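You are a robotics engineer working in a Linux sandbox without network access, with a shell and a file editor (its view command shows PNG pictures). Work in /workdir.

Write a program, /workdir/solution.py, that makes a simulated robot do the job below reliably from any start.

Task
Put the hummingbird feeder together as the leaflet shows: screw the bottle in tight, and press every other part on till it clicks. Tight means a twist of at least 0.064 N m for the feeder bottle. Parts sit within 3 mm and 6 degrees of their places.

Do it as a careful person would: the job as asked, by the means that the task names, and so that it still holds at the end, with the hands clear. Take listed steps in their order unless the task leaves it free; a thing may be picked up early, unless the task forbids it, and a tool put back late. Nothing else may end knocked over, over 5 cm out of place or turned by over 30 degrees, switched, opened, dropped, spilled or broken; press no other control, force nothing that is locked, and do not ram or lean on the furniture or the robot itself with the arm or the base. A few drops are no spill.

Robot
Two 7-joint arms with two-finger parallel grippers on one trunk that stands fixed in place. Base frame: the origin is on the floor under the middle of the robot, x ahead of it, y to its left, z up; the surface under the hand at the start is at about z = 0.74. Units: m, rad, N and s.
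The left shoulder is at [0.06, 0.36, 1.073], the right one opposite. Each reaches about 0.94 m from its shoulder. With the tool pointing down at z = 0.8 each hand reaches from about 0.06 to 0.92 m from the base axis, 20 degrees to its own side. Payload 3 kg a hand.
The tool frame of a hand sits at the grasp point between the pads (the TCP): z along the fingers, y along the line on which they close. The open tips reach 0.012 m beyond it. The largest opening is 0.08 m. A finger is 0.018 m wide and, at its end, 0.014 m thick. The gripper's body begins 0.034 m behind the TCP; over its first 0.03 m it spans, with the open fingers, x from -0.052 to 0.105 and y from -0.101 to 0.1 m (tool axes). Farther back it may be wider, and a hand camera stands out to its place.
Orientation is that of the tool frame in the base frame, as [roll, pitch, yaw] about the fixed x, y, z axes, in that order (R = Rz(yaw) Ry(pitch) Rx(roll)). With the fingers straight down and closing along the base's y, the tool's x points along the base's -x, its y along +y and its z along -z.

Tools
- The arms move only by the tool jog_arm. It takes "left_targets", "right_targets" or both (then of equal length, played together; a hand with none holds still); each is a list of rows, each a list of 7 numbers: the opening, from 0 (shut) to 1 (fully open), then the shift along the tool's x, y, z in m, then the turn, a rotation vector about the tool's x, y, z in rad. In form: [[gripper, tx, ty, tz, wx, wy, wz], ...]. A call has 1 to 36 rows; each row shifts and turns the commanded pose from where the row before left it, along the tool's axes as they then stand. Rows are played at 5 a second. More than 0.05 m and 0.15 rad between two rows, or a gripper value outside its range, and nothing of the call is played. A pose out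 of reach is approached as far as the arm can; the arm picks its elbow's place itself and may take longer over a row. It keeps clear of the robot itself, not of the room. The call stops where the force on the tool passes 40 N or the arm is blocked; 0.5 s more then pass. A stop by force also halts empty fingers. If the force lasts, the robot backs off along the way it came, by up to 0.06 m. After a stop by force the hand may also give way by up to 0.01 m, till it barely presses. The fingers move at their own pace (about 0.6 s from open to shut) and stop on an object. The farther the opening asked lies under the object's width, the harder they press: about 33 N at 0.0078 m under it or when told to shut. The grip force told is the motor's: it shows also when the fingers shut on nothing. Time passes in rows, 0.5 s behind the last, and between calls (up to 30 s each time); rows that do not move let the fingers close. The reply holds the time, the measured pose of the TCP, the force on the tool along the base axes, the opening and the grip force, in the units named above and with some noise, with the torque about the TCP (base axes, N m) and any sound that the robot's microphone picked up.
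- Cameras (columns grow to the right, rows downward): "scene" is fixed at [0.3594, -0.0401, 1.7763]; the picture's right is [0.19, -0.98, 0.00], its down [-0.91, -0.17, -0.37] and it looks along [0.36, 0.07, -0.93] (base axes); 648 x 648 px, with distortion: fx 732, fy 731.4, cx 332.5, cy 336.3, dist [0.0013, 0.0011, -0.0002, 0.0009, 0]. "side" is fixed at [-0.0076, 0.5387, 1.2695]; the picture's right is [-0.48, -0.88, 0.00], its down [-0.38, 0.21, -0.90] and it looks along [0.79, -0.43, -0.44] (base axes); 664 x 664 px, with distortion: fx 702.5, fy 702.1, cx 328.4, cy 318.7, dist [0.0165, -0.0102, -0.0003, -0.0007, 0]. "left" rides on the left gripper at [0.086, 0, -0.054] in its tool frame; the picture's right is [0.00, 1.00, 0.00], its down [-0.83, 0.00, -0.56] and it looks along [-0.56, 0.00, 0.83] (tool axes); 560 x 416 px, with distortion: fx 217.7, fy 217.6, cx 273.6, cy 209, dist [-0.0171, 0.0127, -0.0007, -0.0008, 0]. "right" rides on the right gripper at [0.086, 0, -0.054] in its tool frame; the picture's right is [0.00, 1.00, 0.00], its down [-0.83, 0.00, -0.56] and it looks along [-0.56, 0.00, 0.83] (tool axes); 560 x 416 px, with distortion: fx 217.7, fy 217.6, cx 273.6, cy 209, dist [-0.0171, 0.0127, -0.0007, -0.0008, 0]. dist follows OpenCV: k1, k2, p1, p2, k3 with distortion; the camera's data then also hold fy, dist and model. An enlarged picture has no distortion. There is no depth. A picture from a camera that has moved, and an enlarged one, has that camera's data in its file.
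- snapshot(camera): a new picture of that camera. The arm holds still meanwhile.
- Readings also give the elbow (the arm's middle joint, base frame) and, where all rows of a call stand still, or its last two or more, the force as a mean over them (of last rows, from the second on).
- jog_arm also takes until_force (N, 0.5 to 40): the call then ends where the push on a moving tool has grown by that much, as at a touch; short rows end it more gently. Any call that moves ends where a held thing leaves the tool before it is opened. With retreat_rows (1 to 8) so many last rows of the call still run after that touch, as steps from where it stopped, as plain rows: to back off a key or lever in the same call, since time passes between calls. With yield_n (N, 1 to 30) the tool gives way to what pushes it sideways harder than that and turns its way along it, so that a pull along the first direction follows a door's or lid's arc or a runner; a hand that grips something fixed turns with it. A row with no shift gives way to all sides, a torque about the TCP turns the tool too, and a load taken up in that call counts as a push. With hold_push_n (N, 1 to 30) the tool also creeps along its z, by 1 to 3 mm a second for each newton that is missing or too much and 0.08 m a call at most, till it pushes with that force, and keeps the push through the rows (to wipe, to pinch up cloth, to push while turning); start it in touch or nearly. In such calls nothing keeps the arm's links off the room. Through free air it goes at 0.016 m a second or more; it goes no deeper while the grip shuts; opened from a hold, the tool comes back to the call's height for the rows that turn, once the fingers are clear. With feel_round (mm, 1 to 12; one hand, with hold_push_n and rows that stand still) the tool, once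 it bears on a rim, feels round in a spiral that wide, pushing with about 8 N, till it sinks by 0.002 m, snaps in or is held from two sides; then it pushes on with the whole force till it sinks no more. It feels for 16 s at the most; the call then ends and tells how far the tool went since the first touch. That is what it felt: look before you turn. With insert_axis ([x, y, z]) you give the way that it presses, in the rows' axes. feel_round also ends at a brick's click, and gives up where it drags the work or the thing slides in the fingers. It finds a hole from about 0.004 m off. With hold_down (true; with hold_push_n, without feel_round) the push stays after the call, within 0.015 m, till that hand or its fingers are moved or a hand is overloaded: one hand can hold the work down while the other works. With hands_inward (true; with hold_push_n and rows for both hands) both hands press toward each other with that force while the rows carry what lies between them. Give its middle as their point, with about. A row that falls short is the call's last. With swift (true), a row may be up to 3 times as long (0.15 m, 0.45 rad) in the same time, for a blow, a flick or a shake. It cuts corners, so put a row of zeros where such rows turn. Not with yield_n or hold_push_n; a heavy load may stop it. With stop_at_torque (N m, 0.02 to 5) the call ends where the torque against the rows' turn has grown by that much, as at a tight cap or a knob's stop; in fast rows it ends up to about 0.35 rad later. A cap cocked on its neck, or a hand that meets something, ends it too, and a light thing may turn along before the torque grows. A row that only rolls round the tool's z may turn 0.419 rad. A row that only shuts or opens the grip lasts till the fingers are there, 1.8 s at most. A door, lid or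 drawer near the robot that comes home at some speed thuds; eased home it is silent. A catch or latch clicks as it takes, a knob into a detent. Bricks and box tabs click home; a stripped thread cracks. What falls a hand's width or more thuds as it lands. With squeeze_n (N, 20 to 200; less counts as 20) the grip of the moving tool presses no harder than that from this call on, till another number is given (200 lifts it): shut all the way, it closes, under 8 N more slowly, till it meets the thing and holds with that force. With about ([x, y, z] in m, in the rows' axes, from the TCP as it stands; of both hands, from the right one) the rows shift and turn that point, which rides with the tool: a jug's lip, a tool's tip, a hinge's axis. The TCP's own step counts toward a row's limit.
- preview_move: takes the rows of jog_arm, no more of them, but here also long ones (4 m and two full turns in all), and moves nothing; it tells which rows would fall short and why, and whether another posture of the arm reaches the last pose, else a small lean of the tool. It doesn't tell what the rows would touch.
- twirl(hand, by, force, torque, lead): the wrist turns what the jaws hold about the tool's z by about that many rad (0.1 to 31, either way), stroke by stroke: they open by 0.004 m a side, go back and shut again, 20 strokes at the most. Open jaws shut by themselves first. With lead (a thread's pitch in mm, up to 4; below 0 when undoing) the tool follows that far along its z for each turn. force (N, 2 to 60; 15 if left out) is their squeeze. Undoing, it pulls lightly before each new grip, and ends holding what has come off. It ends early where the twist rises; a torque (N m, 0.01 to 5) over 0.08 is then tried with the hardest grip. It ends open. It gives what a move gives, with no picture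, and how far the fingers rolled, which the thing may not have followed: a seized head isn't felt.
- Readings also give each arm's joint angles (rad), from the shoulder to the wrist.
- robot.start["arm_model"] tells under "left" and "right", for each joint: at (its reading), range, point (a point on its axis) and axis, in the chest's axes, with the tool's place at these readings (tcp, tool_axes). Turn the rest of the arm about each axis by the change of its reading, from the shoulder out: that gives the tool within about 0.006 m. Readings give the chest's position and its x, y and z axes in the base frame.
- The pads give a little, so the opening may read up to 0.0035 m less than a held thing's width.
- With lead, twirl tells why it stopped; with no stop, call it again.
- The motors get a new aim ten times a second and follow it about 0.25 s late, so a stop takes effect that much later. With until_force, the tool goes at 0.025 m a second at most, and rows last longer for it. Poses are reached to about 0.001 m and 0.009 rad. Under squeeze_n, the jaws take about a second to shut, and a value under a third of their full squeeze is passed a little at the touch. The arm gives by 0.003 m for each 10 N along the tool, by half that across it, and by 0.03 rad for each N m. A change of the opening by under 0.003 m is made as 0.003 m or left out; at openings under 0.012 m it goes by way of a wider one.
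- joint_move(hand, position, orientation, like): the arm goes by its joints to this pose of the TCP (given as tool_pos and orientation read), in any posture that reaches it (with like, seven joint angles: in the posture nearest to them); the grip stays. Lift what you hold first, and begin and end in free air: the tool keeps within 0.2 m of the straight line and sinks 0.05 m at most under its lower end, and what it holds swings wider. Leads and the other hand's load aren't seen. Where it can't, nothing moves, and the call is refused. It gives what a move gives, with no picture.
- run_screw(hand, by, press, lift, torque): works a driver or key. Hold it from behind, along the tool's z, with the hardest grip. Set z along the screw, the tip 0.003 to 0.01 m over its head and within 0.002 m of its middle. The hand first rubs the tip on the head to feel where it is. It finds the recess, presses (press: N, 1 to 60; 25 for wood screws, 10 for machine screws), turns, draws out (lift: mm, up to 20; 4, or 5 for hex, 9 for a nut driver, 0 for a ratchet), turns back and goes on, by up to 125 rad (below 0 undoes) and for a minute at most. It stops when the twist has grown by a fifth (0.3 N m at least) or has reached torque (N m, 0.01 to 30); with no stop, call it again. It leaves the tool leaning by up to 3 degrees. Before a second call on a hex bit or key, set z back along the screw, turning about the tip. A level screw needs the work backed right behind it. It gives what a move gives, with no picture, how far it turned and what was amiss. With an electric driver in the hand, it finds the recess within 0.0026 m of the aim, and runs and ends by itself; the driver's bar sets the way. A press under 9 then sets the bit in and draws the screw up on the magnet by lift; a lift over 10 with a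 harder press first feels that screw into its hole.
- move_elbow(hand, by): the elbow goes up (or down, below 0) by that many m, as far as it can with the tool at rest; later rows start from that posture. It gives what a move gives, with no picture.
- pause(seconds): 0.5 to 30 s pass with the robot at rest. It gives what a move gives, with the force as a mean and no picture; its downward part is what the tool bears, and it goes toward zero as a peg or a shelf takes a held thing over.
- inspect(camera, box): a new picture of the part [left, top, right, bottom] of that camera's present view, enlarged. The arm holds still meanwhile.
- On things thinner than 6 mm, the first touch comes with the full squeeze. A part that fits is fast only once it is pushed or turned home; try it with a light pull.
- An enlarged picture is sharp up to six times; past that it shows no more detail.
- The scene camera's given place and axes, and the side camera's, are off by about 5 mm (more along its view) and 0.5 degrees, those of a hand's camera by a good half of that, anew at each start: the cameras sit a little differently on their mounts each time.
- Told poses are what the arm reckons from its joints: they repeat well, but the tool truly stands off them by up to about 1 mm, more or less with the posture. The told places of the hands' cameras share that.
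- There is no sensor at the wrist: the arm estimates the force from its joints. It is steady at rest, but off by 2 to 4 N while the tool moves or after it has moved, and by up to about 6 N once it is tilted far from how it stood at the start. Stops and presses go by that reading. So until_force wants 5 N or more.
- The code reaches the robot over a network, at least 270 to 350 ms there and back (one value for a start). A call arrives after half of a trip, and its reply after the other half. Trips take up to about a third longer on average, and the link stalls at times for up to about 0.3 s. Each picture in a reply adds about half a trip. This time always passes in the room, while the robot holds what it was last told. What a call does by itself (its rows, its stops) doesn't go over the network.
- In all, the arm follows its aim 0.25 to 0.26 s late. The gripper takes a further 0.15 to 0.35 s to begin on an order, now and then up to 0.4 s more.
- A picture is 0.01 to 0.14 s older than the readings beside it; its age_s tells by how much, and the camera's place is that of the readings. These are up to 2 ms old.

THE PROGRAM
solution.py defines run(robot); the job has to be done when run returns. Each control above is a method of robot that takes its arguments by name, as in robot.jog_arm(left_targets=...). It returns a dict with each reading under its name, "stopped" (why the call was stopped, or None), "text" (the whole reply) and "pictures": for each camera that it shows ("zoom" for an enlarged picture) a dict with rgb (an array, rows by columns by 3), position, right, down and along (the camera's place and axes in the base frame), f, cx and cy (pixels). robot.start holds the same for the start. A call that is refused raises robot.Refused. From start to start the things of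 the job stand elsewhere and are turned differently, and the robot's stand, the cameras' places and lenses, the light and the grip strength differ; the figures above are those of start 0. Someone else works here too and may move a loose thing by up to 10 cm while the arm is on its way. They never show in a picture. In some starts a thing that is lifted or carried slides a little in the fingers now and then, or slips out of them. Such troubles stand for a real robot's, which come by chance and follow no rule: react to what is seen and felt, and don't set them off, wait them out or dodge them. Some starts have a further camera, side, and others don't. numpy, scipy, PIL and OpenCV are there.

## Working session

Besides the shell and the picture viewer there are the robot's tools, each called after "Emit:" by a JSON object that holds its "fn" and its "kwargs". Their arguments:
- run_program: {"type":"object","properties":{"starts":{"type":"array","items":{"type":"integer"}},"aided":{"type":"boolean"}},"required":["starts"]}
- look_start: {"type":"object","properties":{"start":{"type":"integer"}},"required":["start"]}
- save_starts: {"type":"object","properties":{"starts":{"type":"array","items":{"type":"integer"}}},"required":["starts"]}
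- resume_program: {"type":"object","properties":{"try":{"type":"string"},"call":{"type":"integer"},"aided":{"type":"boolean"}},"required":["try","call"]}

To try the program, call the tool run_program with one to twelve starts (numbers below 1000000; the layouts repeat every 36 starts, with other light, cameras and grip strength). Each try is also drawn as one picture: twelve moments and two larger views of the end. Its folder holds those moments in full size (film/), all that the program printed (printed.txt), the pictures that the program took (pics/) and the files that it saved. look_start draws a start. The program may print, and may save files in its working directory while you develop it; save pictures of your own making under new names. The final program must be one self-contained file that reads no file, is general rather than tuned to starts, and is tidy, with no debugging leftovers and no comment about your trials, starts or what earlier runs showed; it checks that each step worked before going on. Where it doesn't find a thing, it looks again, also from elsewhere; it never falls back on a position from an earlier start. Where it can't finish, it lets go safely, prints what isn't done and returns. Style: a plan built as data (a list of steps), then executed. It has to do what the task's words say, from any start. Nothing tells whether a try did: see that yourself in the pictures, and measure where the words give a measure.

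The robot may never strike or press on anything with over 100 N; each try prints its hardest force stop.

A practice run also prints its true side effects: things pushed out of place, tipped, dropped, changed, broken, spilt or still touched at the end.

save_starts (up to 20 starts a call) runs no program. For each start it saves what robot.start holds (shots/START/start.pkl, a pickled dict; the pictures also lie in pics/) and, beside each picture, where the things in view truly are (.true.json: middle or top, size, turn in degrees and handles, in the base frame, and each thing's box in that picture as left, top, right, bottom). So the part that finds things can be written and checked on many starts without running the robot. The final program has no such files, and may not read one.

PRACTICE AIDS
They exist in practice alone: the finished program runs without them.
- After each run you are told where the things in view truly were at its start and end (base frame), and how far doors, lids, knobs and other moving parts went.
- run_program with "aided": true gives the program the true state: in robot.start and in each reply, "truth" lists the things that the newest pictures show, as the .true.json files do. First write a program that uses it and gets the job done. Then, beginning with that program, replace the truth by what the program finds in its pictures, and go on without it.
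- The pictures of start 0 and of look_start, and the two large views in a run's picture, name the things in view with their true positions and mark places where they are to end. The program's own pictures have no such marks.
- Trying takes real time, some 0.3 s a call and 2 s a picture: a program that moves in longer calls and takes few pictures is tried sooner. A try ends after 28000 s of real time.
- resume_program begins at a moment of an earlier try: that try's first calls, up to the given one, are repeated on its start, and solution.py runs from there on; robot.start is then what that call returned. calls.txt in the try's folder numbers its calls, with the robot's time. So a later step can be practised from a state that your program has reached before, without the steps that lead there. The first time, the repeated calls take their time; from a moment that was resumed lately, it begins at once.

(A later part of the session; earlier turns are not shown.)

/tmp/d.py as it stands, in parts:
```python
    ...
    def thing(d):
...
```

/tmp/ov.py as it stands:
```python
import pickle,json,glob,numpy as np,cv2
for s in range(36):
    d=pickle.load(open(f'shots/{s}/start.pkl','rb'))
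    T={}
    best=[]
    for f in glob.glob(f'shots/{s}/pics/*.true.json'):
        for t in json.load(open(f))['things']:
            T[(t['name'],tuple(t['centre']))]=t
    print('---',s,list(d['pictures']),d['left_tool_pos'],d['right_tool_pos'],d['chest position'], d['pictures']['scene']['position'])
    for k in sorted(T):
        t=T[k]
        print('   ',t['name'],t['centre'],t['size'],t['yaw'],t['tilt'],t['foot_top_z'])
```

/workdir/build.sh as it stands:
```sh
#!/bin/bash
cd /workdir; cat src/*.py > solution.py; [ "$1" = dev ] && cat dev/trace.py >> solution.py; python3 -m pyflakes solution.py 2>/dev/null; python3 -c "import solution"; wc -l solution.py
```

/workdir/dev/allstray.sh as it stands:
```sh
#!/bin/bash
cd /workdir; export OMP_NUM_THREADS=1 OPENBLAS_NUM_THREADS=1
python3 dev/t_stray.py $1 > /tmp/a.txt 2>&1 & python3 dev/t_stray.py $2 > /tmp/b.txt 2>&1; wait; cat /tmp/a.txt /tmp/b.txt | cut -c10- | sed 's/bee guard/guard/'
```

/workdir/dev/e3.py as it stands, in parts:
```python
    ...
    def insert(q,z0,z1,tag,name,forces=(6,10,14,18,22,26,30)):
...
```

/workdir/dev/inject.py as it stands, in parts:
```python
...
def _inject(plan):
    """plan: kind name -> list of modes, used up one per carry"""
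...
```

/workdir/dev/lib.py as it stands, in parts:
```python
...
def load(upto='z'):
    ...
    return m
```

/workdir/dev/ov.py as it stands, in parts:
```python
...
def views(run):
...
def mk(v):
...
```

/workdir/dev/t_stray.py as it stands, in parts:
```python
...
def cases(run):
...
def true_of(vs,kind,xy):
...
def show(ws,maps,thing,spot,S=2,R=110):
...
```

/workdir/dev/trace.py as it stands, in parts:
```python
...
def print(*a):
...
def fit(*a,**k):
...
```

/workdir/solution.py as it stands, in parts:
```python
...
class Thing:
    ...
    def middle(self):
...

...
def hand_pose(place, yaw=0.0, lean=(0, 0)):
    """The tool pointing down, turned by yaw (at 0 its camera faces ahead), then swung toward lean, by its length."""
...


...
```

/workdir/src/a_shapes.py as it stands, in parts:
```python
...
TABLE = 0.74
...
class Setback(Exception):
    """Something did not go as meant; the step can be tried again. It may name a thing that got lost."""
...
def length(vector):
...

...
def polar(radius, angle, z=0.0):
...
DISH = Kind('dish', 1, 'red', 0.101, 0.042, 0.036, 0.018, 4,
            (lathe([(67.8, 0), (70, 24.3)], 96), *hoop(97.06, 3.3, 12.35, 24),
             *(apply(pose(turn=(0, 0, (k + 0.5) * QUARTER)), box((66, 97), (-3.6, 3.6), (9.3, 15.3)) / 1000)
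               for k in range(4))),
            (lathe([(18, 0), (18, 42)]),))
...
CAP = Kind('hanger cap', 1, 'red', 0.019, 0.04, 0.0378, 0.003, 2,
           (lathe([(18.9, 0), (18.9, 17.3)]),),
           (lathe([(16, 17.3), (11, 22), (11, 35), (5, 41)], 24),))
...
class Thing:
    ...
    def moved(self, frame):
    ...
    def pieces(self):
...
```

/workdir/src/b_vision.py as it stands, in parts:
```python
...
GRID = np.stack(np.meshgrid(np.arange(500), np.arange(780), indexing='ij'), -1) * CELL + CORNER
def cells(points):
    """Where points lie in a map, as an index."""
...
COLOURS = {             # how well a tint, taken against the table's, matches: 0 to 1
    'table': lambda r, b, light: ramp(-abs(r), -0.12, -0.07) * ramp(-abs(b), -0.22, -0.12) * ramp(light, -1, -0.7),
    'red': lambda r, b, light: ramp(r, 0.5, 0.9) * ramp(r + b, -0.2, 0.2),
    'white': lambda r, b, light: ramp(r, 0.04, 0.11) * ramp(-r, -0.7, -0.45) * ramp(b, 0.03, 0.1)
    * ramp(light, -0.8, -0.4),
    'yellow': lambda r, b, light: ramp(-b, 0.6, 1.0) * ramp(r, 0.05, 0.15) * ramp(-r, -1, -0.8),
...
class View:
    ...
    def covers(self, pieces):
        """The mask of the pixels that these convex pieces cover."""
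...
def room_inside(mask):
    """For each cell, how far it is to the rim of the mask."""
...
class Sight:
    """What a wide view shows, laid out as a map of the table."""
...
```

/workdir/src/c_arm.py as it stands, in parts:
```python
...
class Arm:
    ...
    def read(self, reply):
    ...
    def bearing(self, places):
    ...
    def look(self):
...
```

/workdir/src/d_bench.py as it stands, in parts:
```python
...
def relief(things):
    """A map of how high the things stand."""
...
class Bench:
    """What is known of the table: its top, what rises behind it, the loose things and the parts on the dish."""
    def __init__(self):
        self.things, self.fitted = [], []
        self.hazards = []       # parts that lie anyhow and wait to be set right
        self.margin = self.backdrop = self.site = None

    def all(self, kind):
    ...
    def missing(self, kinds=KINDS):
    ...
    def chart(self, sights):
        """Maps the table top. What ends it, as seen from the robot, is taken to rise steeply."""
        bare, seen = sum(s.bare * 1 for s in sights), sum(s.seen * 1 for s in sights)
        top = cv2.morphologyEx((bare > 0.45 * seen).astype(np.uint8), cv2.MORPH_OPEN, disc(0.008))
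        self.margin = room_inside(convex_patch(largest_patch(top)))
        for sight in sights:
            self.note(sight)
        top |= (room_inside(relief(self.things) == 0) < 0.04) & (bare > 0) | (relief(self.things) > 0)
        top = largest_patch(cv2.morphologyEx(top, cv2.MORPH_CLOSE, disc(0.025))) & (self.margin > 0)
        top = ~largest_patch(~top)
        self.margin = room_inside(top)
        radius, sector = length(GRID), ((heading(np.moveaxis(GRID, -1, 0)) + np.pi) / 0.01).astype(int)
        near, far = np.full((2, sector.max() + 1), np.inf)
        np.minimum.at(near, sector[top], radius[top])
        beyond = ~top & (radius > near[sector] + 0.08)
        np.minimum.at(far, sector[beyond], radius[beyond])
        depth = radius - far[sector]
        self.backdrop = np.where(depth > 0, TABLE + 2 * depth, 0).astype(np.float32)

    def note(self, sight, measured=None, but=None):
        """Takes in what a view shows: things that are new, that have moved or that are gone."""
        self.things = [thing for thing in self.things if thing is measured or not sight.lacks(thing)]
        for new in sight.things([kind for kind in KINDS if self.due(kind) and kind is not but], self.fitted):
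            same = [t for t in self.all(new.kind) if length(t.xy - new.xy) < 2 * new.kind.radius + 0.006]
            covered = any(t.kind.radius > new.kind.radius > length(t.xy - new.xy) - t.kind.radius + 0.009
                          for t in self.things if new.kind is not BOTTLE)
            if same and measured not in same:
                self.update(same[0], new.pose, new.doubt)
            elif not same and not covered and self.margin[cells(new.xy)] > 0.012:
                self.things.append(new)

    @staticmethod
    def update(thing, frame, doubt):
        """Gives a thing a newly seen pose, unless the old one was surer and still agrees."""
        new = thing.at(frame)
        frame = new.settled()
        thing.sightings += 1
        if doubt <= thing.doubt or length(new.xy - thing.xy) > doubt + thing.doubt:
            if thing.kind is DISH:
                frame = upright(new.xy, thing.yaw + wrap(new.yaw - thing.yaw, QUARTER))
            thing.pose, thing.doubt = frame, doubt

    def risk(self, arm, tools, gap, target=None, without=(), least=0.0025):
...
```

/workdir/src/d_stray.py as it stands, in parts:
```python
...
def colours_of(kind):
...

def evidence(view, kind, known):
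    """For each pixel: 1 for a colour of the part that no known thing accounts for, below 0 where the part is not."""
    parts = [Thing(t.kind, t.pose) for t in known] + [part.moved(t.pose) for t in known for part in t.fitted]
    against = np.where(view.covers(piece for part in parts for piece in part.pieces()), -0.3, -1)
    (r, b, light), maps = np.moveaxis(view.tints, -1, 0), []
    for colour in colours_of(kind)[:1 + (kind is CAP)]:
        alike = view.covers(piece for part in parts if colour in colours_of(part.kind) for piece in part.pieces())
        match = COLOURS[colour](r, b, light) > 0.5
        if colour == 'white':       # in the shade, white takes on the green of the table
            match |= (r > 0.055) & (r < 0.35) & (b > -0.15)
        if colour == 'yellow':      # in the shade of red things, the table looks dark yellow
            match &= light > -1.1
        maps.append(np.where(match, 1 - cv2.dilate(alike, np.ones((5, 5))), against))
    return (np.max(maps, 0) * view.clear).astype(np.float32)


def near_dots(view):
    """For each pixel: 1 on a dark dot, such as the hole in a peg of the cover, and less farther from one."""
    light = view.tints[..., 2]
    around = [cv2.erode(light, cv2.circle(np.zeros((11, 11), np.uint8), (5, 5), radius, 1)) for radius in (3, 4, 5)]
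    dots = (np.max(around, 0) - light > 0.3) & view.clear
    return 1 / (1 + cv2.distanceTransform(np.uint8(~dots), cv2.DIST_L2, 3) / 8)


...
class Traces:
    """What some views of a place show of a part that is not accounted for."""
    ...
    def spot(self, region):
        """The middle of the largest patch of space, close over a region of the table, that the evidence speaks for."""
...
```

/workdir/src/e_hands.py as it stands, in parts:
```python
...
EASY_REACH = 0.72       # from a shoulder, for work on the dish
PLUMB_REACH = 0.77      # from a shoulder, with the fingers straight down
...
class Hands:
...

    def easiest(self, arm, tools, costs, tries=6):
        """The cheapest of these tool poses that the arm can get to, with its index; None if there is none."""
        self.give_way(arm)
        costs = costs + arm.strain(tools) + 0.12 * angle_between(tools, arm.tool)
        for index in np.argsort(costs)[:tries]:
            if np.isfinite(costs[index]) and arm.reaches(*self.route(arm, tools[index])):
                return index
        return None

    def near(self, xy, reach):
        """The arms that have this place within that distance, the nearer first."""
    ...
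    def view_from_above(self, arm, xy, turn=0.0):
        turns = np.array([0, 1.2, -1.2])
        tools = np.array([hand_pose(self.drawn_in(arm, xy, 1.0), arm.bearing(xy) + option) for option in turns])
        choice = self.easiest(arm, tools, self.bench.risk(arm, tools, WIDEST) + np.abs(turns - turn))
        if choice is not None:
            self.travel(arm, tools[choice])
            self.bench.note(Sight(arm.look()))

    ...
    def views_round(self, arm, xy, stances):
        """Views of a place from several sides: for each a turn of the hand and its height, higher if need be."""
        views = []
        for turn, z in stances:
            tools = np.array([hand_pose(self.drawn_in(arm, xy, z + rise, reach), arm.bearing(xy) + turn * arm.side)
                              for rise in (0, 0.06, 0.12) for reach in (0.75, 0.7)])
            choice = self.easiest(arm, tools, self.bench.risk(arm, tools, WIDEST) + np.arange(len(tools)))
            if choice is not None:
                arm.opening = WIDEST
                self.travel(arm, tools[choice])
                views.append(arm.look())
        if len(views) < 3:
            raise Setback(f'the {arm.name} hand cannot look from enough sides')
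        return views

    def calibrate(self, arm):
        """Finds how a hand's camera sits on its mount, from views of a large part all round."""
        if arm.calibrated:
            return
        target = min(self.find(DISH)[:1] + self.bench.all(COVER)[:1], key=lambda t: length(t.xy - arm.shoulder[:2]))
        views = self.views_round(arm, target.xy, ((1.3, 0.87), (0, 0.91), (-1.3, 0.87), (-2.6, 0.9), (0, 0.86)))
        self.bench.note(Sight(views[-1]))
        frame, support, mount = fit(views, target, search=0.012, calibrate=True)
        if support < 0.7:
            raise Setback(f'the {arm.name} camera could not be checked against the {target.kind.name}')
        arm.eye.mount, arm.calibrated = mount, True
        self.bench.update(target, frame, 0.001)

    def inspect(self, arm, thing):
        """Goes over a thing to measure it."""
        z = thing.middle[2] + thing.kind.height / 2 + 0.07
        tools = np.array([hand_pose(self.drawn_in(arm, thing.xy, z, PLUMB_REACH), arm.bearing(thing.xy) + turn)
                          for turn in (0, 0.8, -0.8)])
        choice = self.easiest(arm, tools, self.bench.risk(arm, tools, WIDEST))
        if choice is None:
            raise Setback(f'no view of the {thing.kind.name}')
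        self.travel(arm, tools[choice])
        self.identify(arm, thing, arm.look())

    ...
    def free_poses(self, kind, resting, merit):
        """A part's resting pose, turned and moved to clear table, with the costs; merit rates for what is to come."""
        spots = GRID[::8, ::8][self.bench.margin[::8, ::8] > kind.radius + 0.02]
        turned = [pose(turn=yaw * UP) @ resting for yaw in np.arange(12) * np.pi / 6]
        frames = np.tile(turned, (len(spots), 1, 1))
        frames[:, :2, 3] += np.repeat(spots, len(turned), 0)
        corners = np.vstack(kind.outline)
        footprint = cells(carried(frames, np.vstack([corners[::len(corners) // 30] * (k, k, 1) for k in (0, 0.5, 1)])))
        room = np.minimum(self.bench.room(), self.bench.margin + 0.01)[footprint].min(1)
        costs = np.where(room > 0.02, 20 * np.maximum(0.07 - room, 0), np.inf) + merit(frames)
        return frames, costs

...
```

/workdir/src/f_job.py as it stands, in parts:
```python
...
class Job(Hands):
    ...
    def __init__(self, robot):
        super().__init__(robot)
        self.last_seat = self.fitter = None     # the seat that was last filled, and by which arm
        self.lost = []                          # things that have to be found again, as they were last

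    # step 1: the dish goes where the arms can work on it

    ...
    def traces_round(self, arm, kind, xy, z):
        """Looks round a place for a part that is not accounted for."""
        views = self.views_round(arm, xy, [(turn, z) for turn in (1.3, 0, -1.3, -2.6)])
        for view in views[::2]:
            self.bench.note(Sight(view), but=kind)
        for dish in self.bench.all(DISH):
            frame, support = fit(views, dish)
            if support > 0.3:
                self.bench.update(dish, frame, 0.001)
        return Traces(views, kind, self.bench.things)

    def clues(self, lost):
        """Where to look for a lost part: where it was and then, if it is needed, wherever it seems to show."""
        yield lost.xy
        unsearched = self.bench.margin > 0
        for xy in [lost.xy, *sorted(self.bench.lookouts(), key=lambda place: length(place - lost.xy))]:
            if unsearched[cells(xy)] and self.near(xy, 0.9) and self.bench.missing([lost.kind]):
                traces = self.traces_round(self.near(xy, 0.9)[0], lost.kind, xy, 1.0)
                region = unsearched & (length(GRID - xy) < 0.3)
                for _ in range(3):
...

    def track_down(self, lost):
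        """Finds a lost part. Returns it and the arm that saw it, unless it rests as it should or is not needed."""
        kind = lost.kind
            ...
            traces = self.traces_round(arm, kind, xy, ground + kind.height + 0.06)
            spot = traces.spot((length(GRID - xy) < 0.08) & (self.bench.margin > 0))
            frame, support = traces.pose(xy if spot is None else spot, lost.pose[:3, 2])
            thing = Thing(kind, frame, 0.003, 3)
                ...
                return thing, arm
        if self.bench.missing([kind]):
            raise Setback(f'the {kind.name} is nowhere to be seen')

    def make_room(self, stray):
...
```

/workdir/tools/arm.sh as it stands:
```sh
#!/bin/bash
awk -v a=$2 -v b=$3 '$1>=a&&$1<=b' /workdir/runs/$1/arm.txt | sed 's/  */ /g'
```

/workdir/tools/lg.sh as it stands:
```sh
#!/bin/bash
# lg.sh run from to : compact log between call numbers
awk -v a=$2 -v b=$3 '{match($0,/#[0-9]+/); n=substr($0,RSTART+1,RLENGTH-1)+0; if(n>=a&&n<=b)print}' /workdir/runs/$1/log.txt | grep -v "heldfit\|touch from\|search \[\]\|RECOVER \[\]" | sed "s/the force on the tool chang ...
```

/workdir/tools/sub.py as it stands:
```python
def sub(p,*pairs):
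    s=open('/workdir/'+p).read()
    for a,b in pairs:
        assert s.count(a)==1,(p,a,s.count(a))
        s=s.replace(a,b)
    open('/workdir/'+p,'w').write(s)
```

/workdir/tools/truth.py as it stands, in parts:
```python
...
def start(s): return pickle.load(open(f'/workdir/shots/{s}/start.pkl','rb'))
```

View /tmp/ov.png

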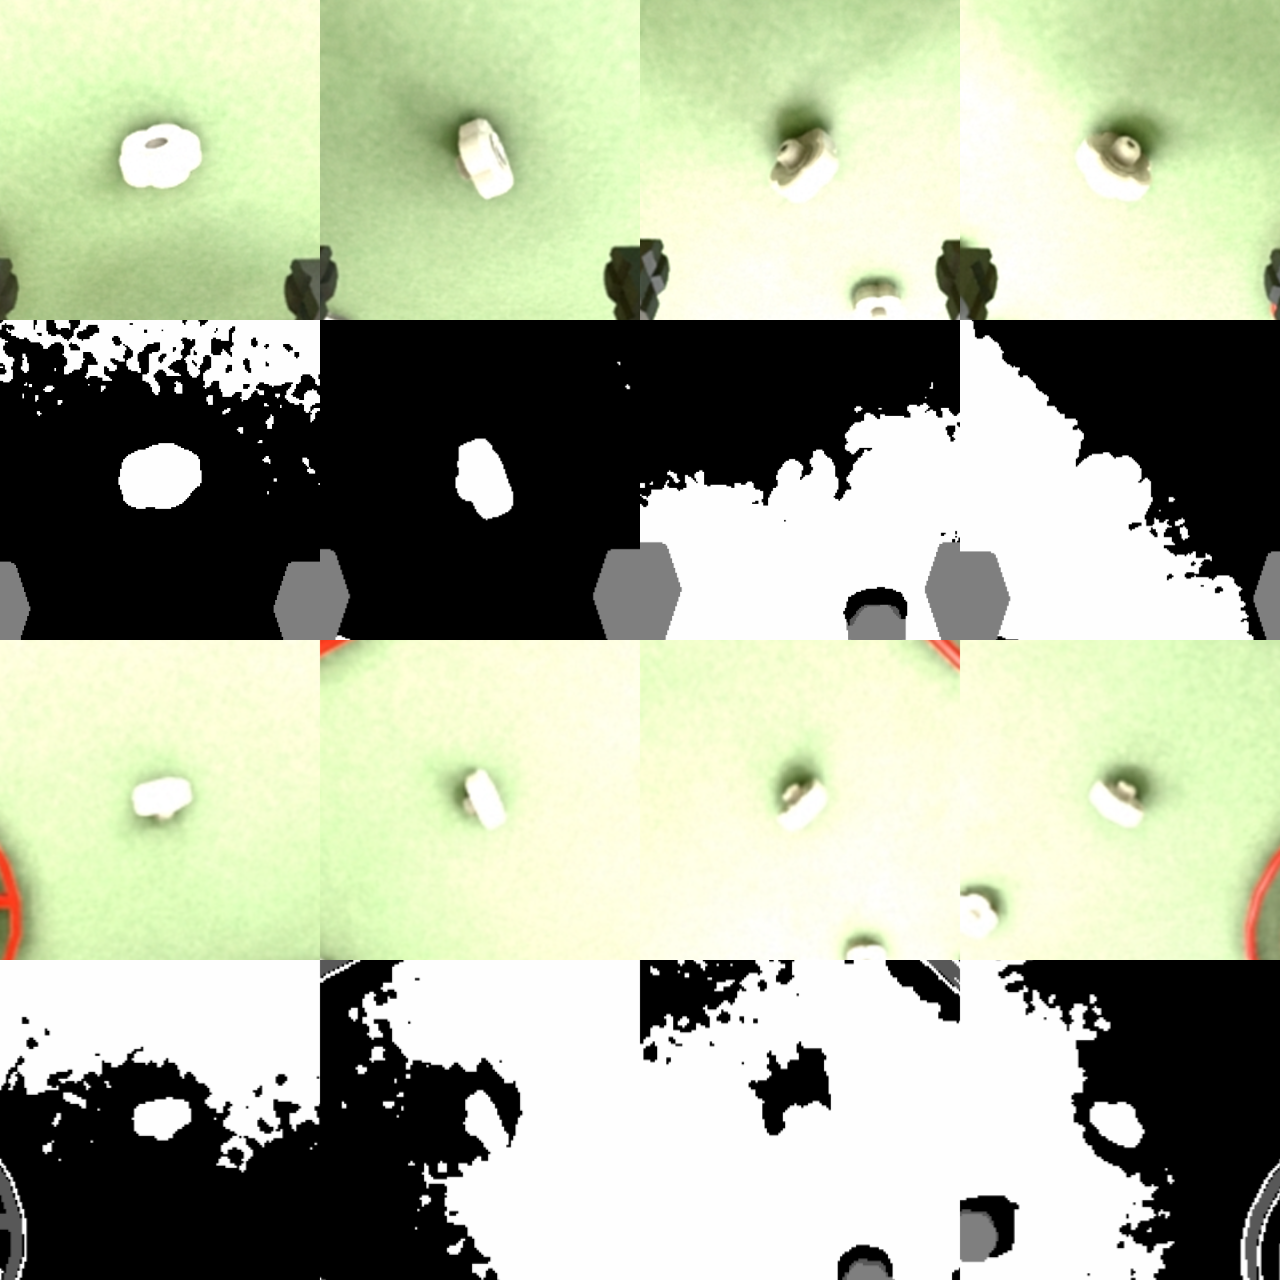

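```bash
cd /workdir; python3 - <<'E'
import sys; sys.path.insert(0,'tools')
from sub import sub
s=open('src/d_stray.py').read()
a=s.index('def evidence('); b=s.index('def near_dots(')
s=s[:a]+'''def coloured(view, colour):
    """The pixels of a colour, in shade and in glare too."""
    r, b, light = np.moveaxis(view.tints, -1, 0)
    match = COLOURS[colour](r, b, light) > 0.5
    if colour == 'yellow':      # in the shade of red things, the table looks dark yellow
        match &= light > -1.1
    if colour == 'white':       # in the shade it takes on the table's green; in glare it is only bluer than the table
        blue = view.rgb[..., 2]
        bluer = (blue > cv2.medianBlur(blue.astype(np.uint8), 121) + 9.0) & (blue > 0.92 * view.rgb[..., 1])
        match = np.where(view.rgb[..., 1] > 246, bluer, match | (r > 0.055) & (r < 0.35) & (b > -0.15))
    return cv2.medianBlur(match.astype(np.uint8), 5 if colour == 'white' else 1)


def evidence(view, kind, known):
    """For each pixel: 1 for a colour of the part that no known thing accounts for, below 0 where the part is not."""
    parts = [Thing(t.kind, t.pose) for t in known] + [part.moved(t.pose) for t in known for part in t.fitted]
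    against = np.where(view.covers(piece for part in parts for piece in part.pieces()), -0.3, -1)
    maps = []
    for colour in colours_of(kind)[:1 + (kind is CAP)]:
        alike = view.covers(piece for part in parts if colour in colours_of(part.kind) for piece in part.pieces())
        maps.append(np.where(coloured(view, colour), 1 - cv2.dilate(alike, np.ones((5, 5))), against))
    return (np.max(maps, 0) * view.clear * (view.rgb.min(-1) < 250 + 9 * (np.max(maps, 0) > 0))).astype(np.float32)


'''+s[b:]
s=s.replace("    return (np.max(maps, 0) * view.clear * (view.rgb.min(-1) < 250 + 9 * (np.max(maps, 0) > 0))).astype(np.float32)","    return (np.max(maps, 0) * view.clear).astype(np.float32)")
s=s.replace("""    against = np.where(view.covers(piece for part in parts for piece in part.pieces()), -0.3, -1)
""","""    hidden = view.covers(piece for part in parts for piece in part.pieces())
    against = np.where(view.rgb.min(-1) > 245, 0, np.where(hidden, -0.3, -1))
""")
open('src/d_stray.py','w').write(s)
E
cat > /tmp/v.py <<'E'
import sys; sys.path.insert(0,'/workdir/dev')
from t_stray import *
rows=[]
for n,s,vs,kind,known in cases('028_start5'):
    if n in (109,126):
        ws=[mk(v) for v in vs]; tr=Traces(ws,kind,known); t=true_of(vs,kind,s['xy']); print(n,t['centre'],t['tilt'],1e3*tr.spot((length(GRID-s['xy'])<s['reach'])&s['margin']))
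        rows+=[cv2.resize(x,(1280,320)) for x in show(ws,tr.maps,None,np.array(t['centre']),2,100 if s['reach']<.1 else 200)][1:]
cv2.imwrite('/tmp/ov2.png',np.vstack(rows))
E
python3 /tmp/v.py; dev/allstray.sh 028_start5:109,143 027_start5:330,530,801
```

```text
109 [0.769, -0.317, 0.755] 90 [ 768.5 -314.2]
126 [0.769, -0.317, 0.755] 90 [ 769.1 -314.9]
5 109 flower 23s q 0.61 rest 0.41 tilt 87 true 90 [0.3 0.5 1.2]
5 143 flower no spot
5 143 flower 16s q -0.51 rest 0.00 tilt 92 true 0 [63.1  9.3  7.4]
5 330 flower 19s q 0.92 rest 0.98 tilt 4 true 0 [0.1 1.  0.9]
5 530 flower 22s q 0.81 rest 0.35 tilt 86 true 90 [0.2 0.1 1.5]
5 801 flower 18s q 0.90 rest 0.95 tilt 3 true 0 [0.3 1.1 0.7]
```

View /tmp/ov2.png

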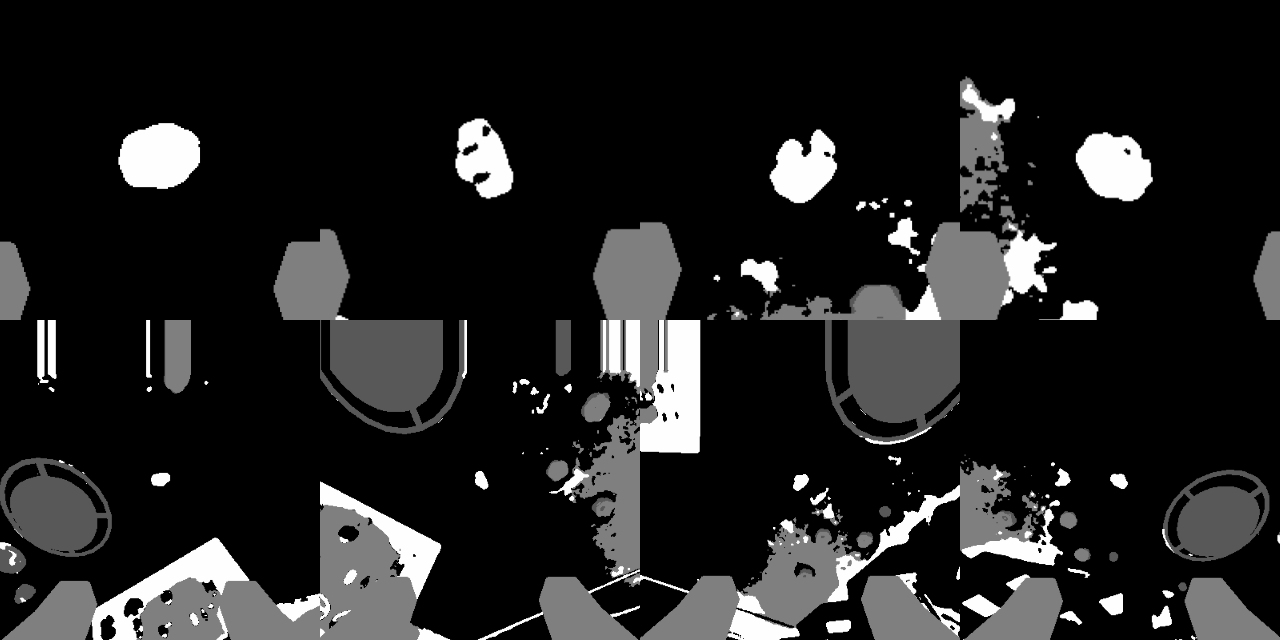

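```bash
cd /workdir; n=$(grep "passed its" runs/028_start5/log.txt | head -1 | sed 's/.*#\([0-9]*\)\].*/\1/'); echo $n; tools/lg.sh 028_start5 $((n-14)) $((n+1)) 200; tools/arm.sh 028_start5 $((n-8)) $((n+1)); grep -n "no way to grip" runs/028_start5/log.txt | cut -c1-60
```

```text
4499
#4497] stray? flower [ 0.1512 -0.5742] 0.82
#4497] pose support -0.41
#4499] jog right {} [0.1154, -0.6963, 0.8537] f [-0.2, 1.1, -1.5] tz 0.09 gap 0.0799 the force on the tool passed its limit at 40 
#4499] setback (press bee guard 1 on): the right arm stopped in row 25 (right hand): the force on the tool passed its limit at 40 N (the readings are from after the stop); the commanded pose is now th
4493 jog_ r [ 0.196 -0.683 0.818] e [ 0.1 -0.45 1.38] q [-1.07 0.06 -0.1 2.87 0.04 0.21 -1.33]
4496 jog_ r [ 0.197 -0.682 0.819] e [ 0.1 -0.45 1.38] q [-1.15 0.06 -0.01 2.87 0.01 0.21 -2.61]
4499 jog_ r [ 0.115 -0.696 0.854] e [ 0.07 -0.41 1.4 ] q [-1.44 -0.11 0.04 2.91 -0.06 0.34 -0.26]
4500 jog_ r [ 0.115 -0.696 0.903] e [ 0.06 -0.35 1.4 ] q [-1.42 -0.3 0.02 2.9 -0.04 0.54 -0.29]
667:[14001s #4675] setback (press bee guard 2 on): no way to
```

```bash
cd /workdir; python3 - <<'E'
import cv2,glob,numpy as np
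a=cv2.imread(glob.glob('shots/5/pics/*scene.png')[0]); m=cv2.imread('runs/028_start5/map.png')
import pickle
V=pickle.load(open('runs/028_start5/views.pkl','rb')); v=[x for x in V if 4485<x['n']<4503]; print([(x['n'],x['tool'][:3,3].round(2).tolist()) for x in v])
ims=[cv2.imdecode(x['pic']['rgb'],1)[...,::-1] for x in v[-4:]]
top=np.hstack([cv2.resize(a,(500,500)),m[:,160:]]); row=np.hstack([cv2.resize(i,(280,208)) for i in ims])
cv2.imwrite('/tmp/ov.png',np.vstack([top,row]))
E
```

```text
[(4488, [0.2, -0.68, 0.82]), (4491, [0.2, -0.68, 0.82]), (4494, [0.2, -0.68, 0.82]), (4497, [0.2, -0.68, 0.82])]
```

View /tmp/ov.png

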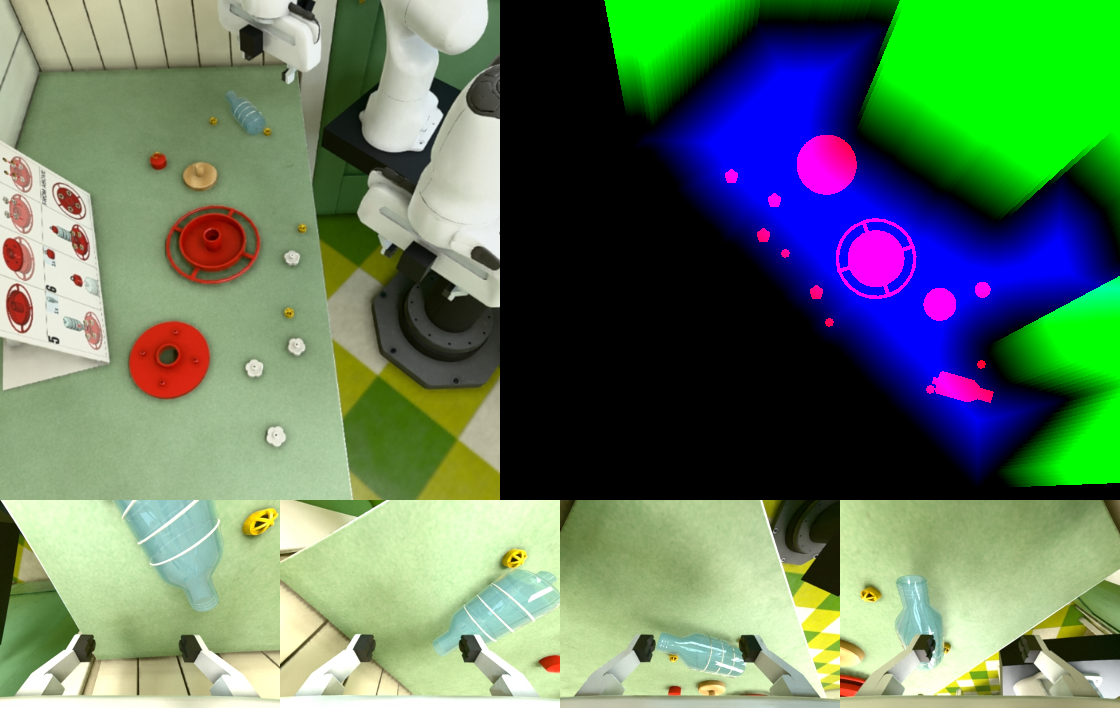

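```bash
cd /workdir; python3 - <<'E'
import sys; sys.path.insert(0,'tools')
from sub import sub
sub('src/d_bench.py',
("self.margin = self.backdrop = self.site = None","self.margin = self.backdrop = self.leeway = self.site = None"),
("""        self.backdrop = np.where(depth > 0, TABLE + 2 * depth, 0).astype(np.float32)
""","""        self.backdrop = np.where(depth > 0, TABLE + 2 * depth, 0).astype(np.float32)
        self.leeway = room_inside(top | ~beyond & np.isfinite(near[sector]))

    def inland(self, xy):
        \"\"\"The nearest place where the hand can turn all round, clear of whatever stands at the table's back and ends.\"\"\"
        places = np.vstack(([xy], GRID[::4, ::4].reshape(-1, 2)))
        places = places[self.leeway[cells(places)] > 0.125]
        return places[np.argmin(length(places - xy))]
"""))
sub('src/e_hands.py',
("""    @staticmethod
    def drawn_in(arm, xy, z, reach=EASY_REACH):
        return polar(np.clip(length(xy - arm.shoulder[:2]), 0.35, reach), arm.bearing(xy), z) + (*arm.shoulder[:2], 0)
""","""    def drawn_in(self, arm, xy, z, reach=EASY_REACH):
        \"\"\"A place from which to look at another: within the arm's reach and clear of the walls.\"\"\"
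        xy = arm.shoulder[:2] + polar(np.clip(length(xy - arm.shoulder[:2]), 0.38, reach), arm.bearing(xy))[:2]
        return np.r_[self.bench.inland(xy), z]
"""),
("""                views.append(arm.look())
        if len(views) < 3:
            raise Setback(f'the {arm.name} hand cannot look from enough sides')
        return views""","""                views.append(arm.look())
        return views"""),
("""        self.bench.note(Sight(views[-1]))
        frame, support, mount""","""        if len(views) < 3:
            raise Setback(f'the {arm.name} hand cannot look at the {target.kind.name} from enough sides')
        self.bench.note(Sight(views[-1]))
        frame, support, mount"""),
("""        costs = np.where(room > 0.02, 20 * np.maximum(0.07 - room, 0), np.inf) + merit(frames)
        return frames, costs""","""        costs = np.where(room > 0.02, 20 * np.maximum(0.07 - room, 0), np.inf) + merit(frames)
        return frames, costs + 30 * np.maximum(0.125 - self.bench.leeway[cells(frames[:, :2, 3])], 0)"""))
sub('src/f_job.py',
("""        for dish in self.bench.all(DISH):
            frame, support = fit(views, dish)""","""        for dish in self.bench.all(DISH) if views else ():
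            frame, support = fit(views, dish)"""),
("""            if unsearched[cells(xy)] and self.near(xy, 0.9) and self.bench.missing([lost.kind]):
""","""            needed = self.bench.missing([lost.kind]) and self.not_found.count(lost.kind) < 2
            if needed and unsearched[cells(xy)] and self.near(xy, 0.9):
"""),
("""            spot = traces.spot((length(GRID - xy) < 0.08) & (self.bench.margin > 0))
""","""            if len(traces.views) < 2:
                continue
            spot = traces.spot((length(GRID - xy) < 0.08) & (self.bench.margin > 0))
"""),
("""        if self.bench.missing([kind]):
            raise Setback(f'the {kind.name} is nowhere to be seen')
""","""        self.not_found += self.bench.missing([kind])
"""),
('''"""Finds a lost part. Returns it and the arm that saw it, unless it rests as it should or is not needed."""''',
 '''"""Looks for a lost part. If it is found but does not rest as it should, returns it and the arm that saw it."""'''),
("""as they were last
""","""as they were last
        self.not_found = []                     # the kind of each that was looked for in vain
"""),
("tries=6):\n    \"\"\"Carries","tries=8):\n    \"\"\"Carries"))
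E
cat > /tmp/v.py <<'E'
import sys; sys.path.insert(0,'/workdir/dev')
from ov import *
ims=[]
for r in ['028_start5','028_start2','028_start9','025_start17','025_start18','025_start19','025_start20','025_start21','025_start22','025_start24','025_start25','025_start26']:
    V=list(views(r).values())[:6]; b=Bench(); b.chart([Sight(mk(v)) for v in V])
    im=np.dstack([(b.margin>0)*120,(b.leeway>0.125)*120,(relief(b.things)>0)*255]).astype(np.uint8)[::-1,::-1]; ims.append(cv2.resize(im,(390,250)))
cv2.imwrite('/tmp/ov.png',np.vstack([np.hstack(ims[i:i+3]) for i in range(0,12,3)]))
E
python3 /tmp/v.py
```

```text
(no output)
```

View /tmp/ov.png

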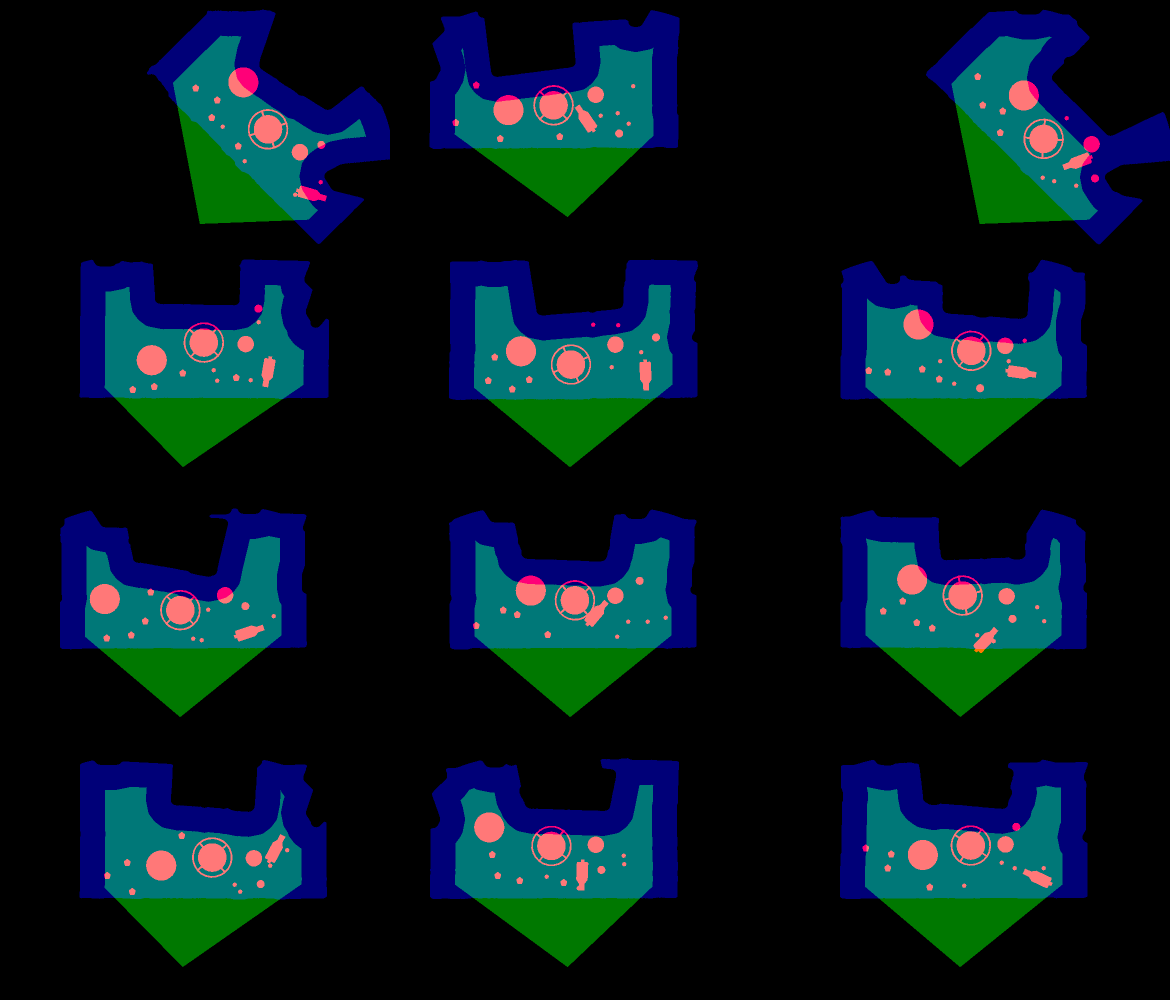

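```bash
cd /workdir; python3 - <<'E'
import sys; sys.path.insert(0,'tools')
from sub import sub
sub('src/e_hands.py',
("""    def drawn_in(self, arm, xy, z, reach=EASY_REACH):
        \"\"\"A place from which to look at another: within the arm's reach and clear of the walls.\"\"\"
        xy = arm.shoulder[:2] + polar(np.clip(length(xy - arm.shoulder[:2]), 0.38, reach), arm.bearing(xy))[:2]
        return np.r_[self.bench.inland(xy), z]
""","""    @staticmethod
    def drawn_in(arm, xy, reach=EASY_REACH):
        return arm.shoulder[:2] + polar(np.clip(length(xy - arm.shoulder[:2]), 0.36, reach), arm.bearing(xy))[:2]
"""),
("""        tools = np.array([hand_pose(self.drawn_in(arm, xy, 1.0), arm.bearing(xy) + option) for option in turns])
""","""        place = self.bench.inland(self.drawn_in(arm, xy))
        tools = np.array([hand_pose((*place, 1.0), arm.bearing(xy) + option) for option in turns])
"""),
("""        views = []
        for turn, z in stances:
            tools = np.array([hand_pose(self.drawn_in(arm, xy, z + rise, reach), arm.bearing(xy) + turn * arm.side)
                              for rise in (0, 0.06, 0.12) for reach in (0.75, 0.7)])
""","""        views, places = [], [self.bench.inland(self.drawn_in(arm, xy, reach)) for reach in (0.75, 0.7)]
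        for turn, z in stances:
            tools = np.array([hand_pose((*place, z + rise), arm.bearing(xy) + turn * arm.side)
                              for rise in (0, 0.06, 0.12) for place in places])
"""),
("""        z = thing.middle[2] + thing.kind.height / 2 + 0.07
        tools = np.array([hand_pose(self.drawn_in(arm, thing.xy, z, PLUMB_REACH), arm.bearing(thing.xy) + turn)
                          for turn in (0, 0.8, -0.8)])
""","""        place = (*self.drawn_in(arm, thing.xy, PLUMB_REACH), thing.middle[2] + thing.kind.height / 2 + 0.07)
        tools = np.array([hand_pose(place, arm.bearing(thing.xy) + turn) for turn in (0, 0.8, -0.8)])
"""))
E
cat > dev/e14.py <<'E'
_k=int(open('/dev/null').read() or 0)
_plans=[{'bottle':['far'],'hanger cap':['far','seat']},{'bottle':['seat'],'hanger cap':['tip','near']},{'bottle':['near'],'hanger cap':['near','tip']}]
_mp=make_plan
def make_plan():
    p=_mp(); return p[:4]+p[7:8]+p[11:]
_r1=run
def run(robot):
    _inject(_plans[int(abs(robot.start['pictures']['scene']['f'])*10)%3]); _r1(robot)
E
sed -i '1d' dev/e14.py; ./build.sh dev; cat dev/inject.py dev/e14.py >> solution.py
```

```text
1996 solution.py
```

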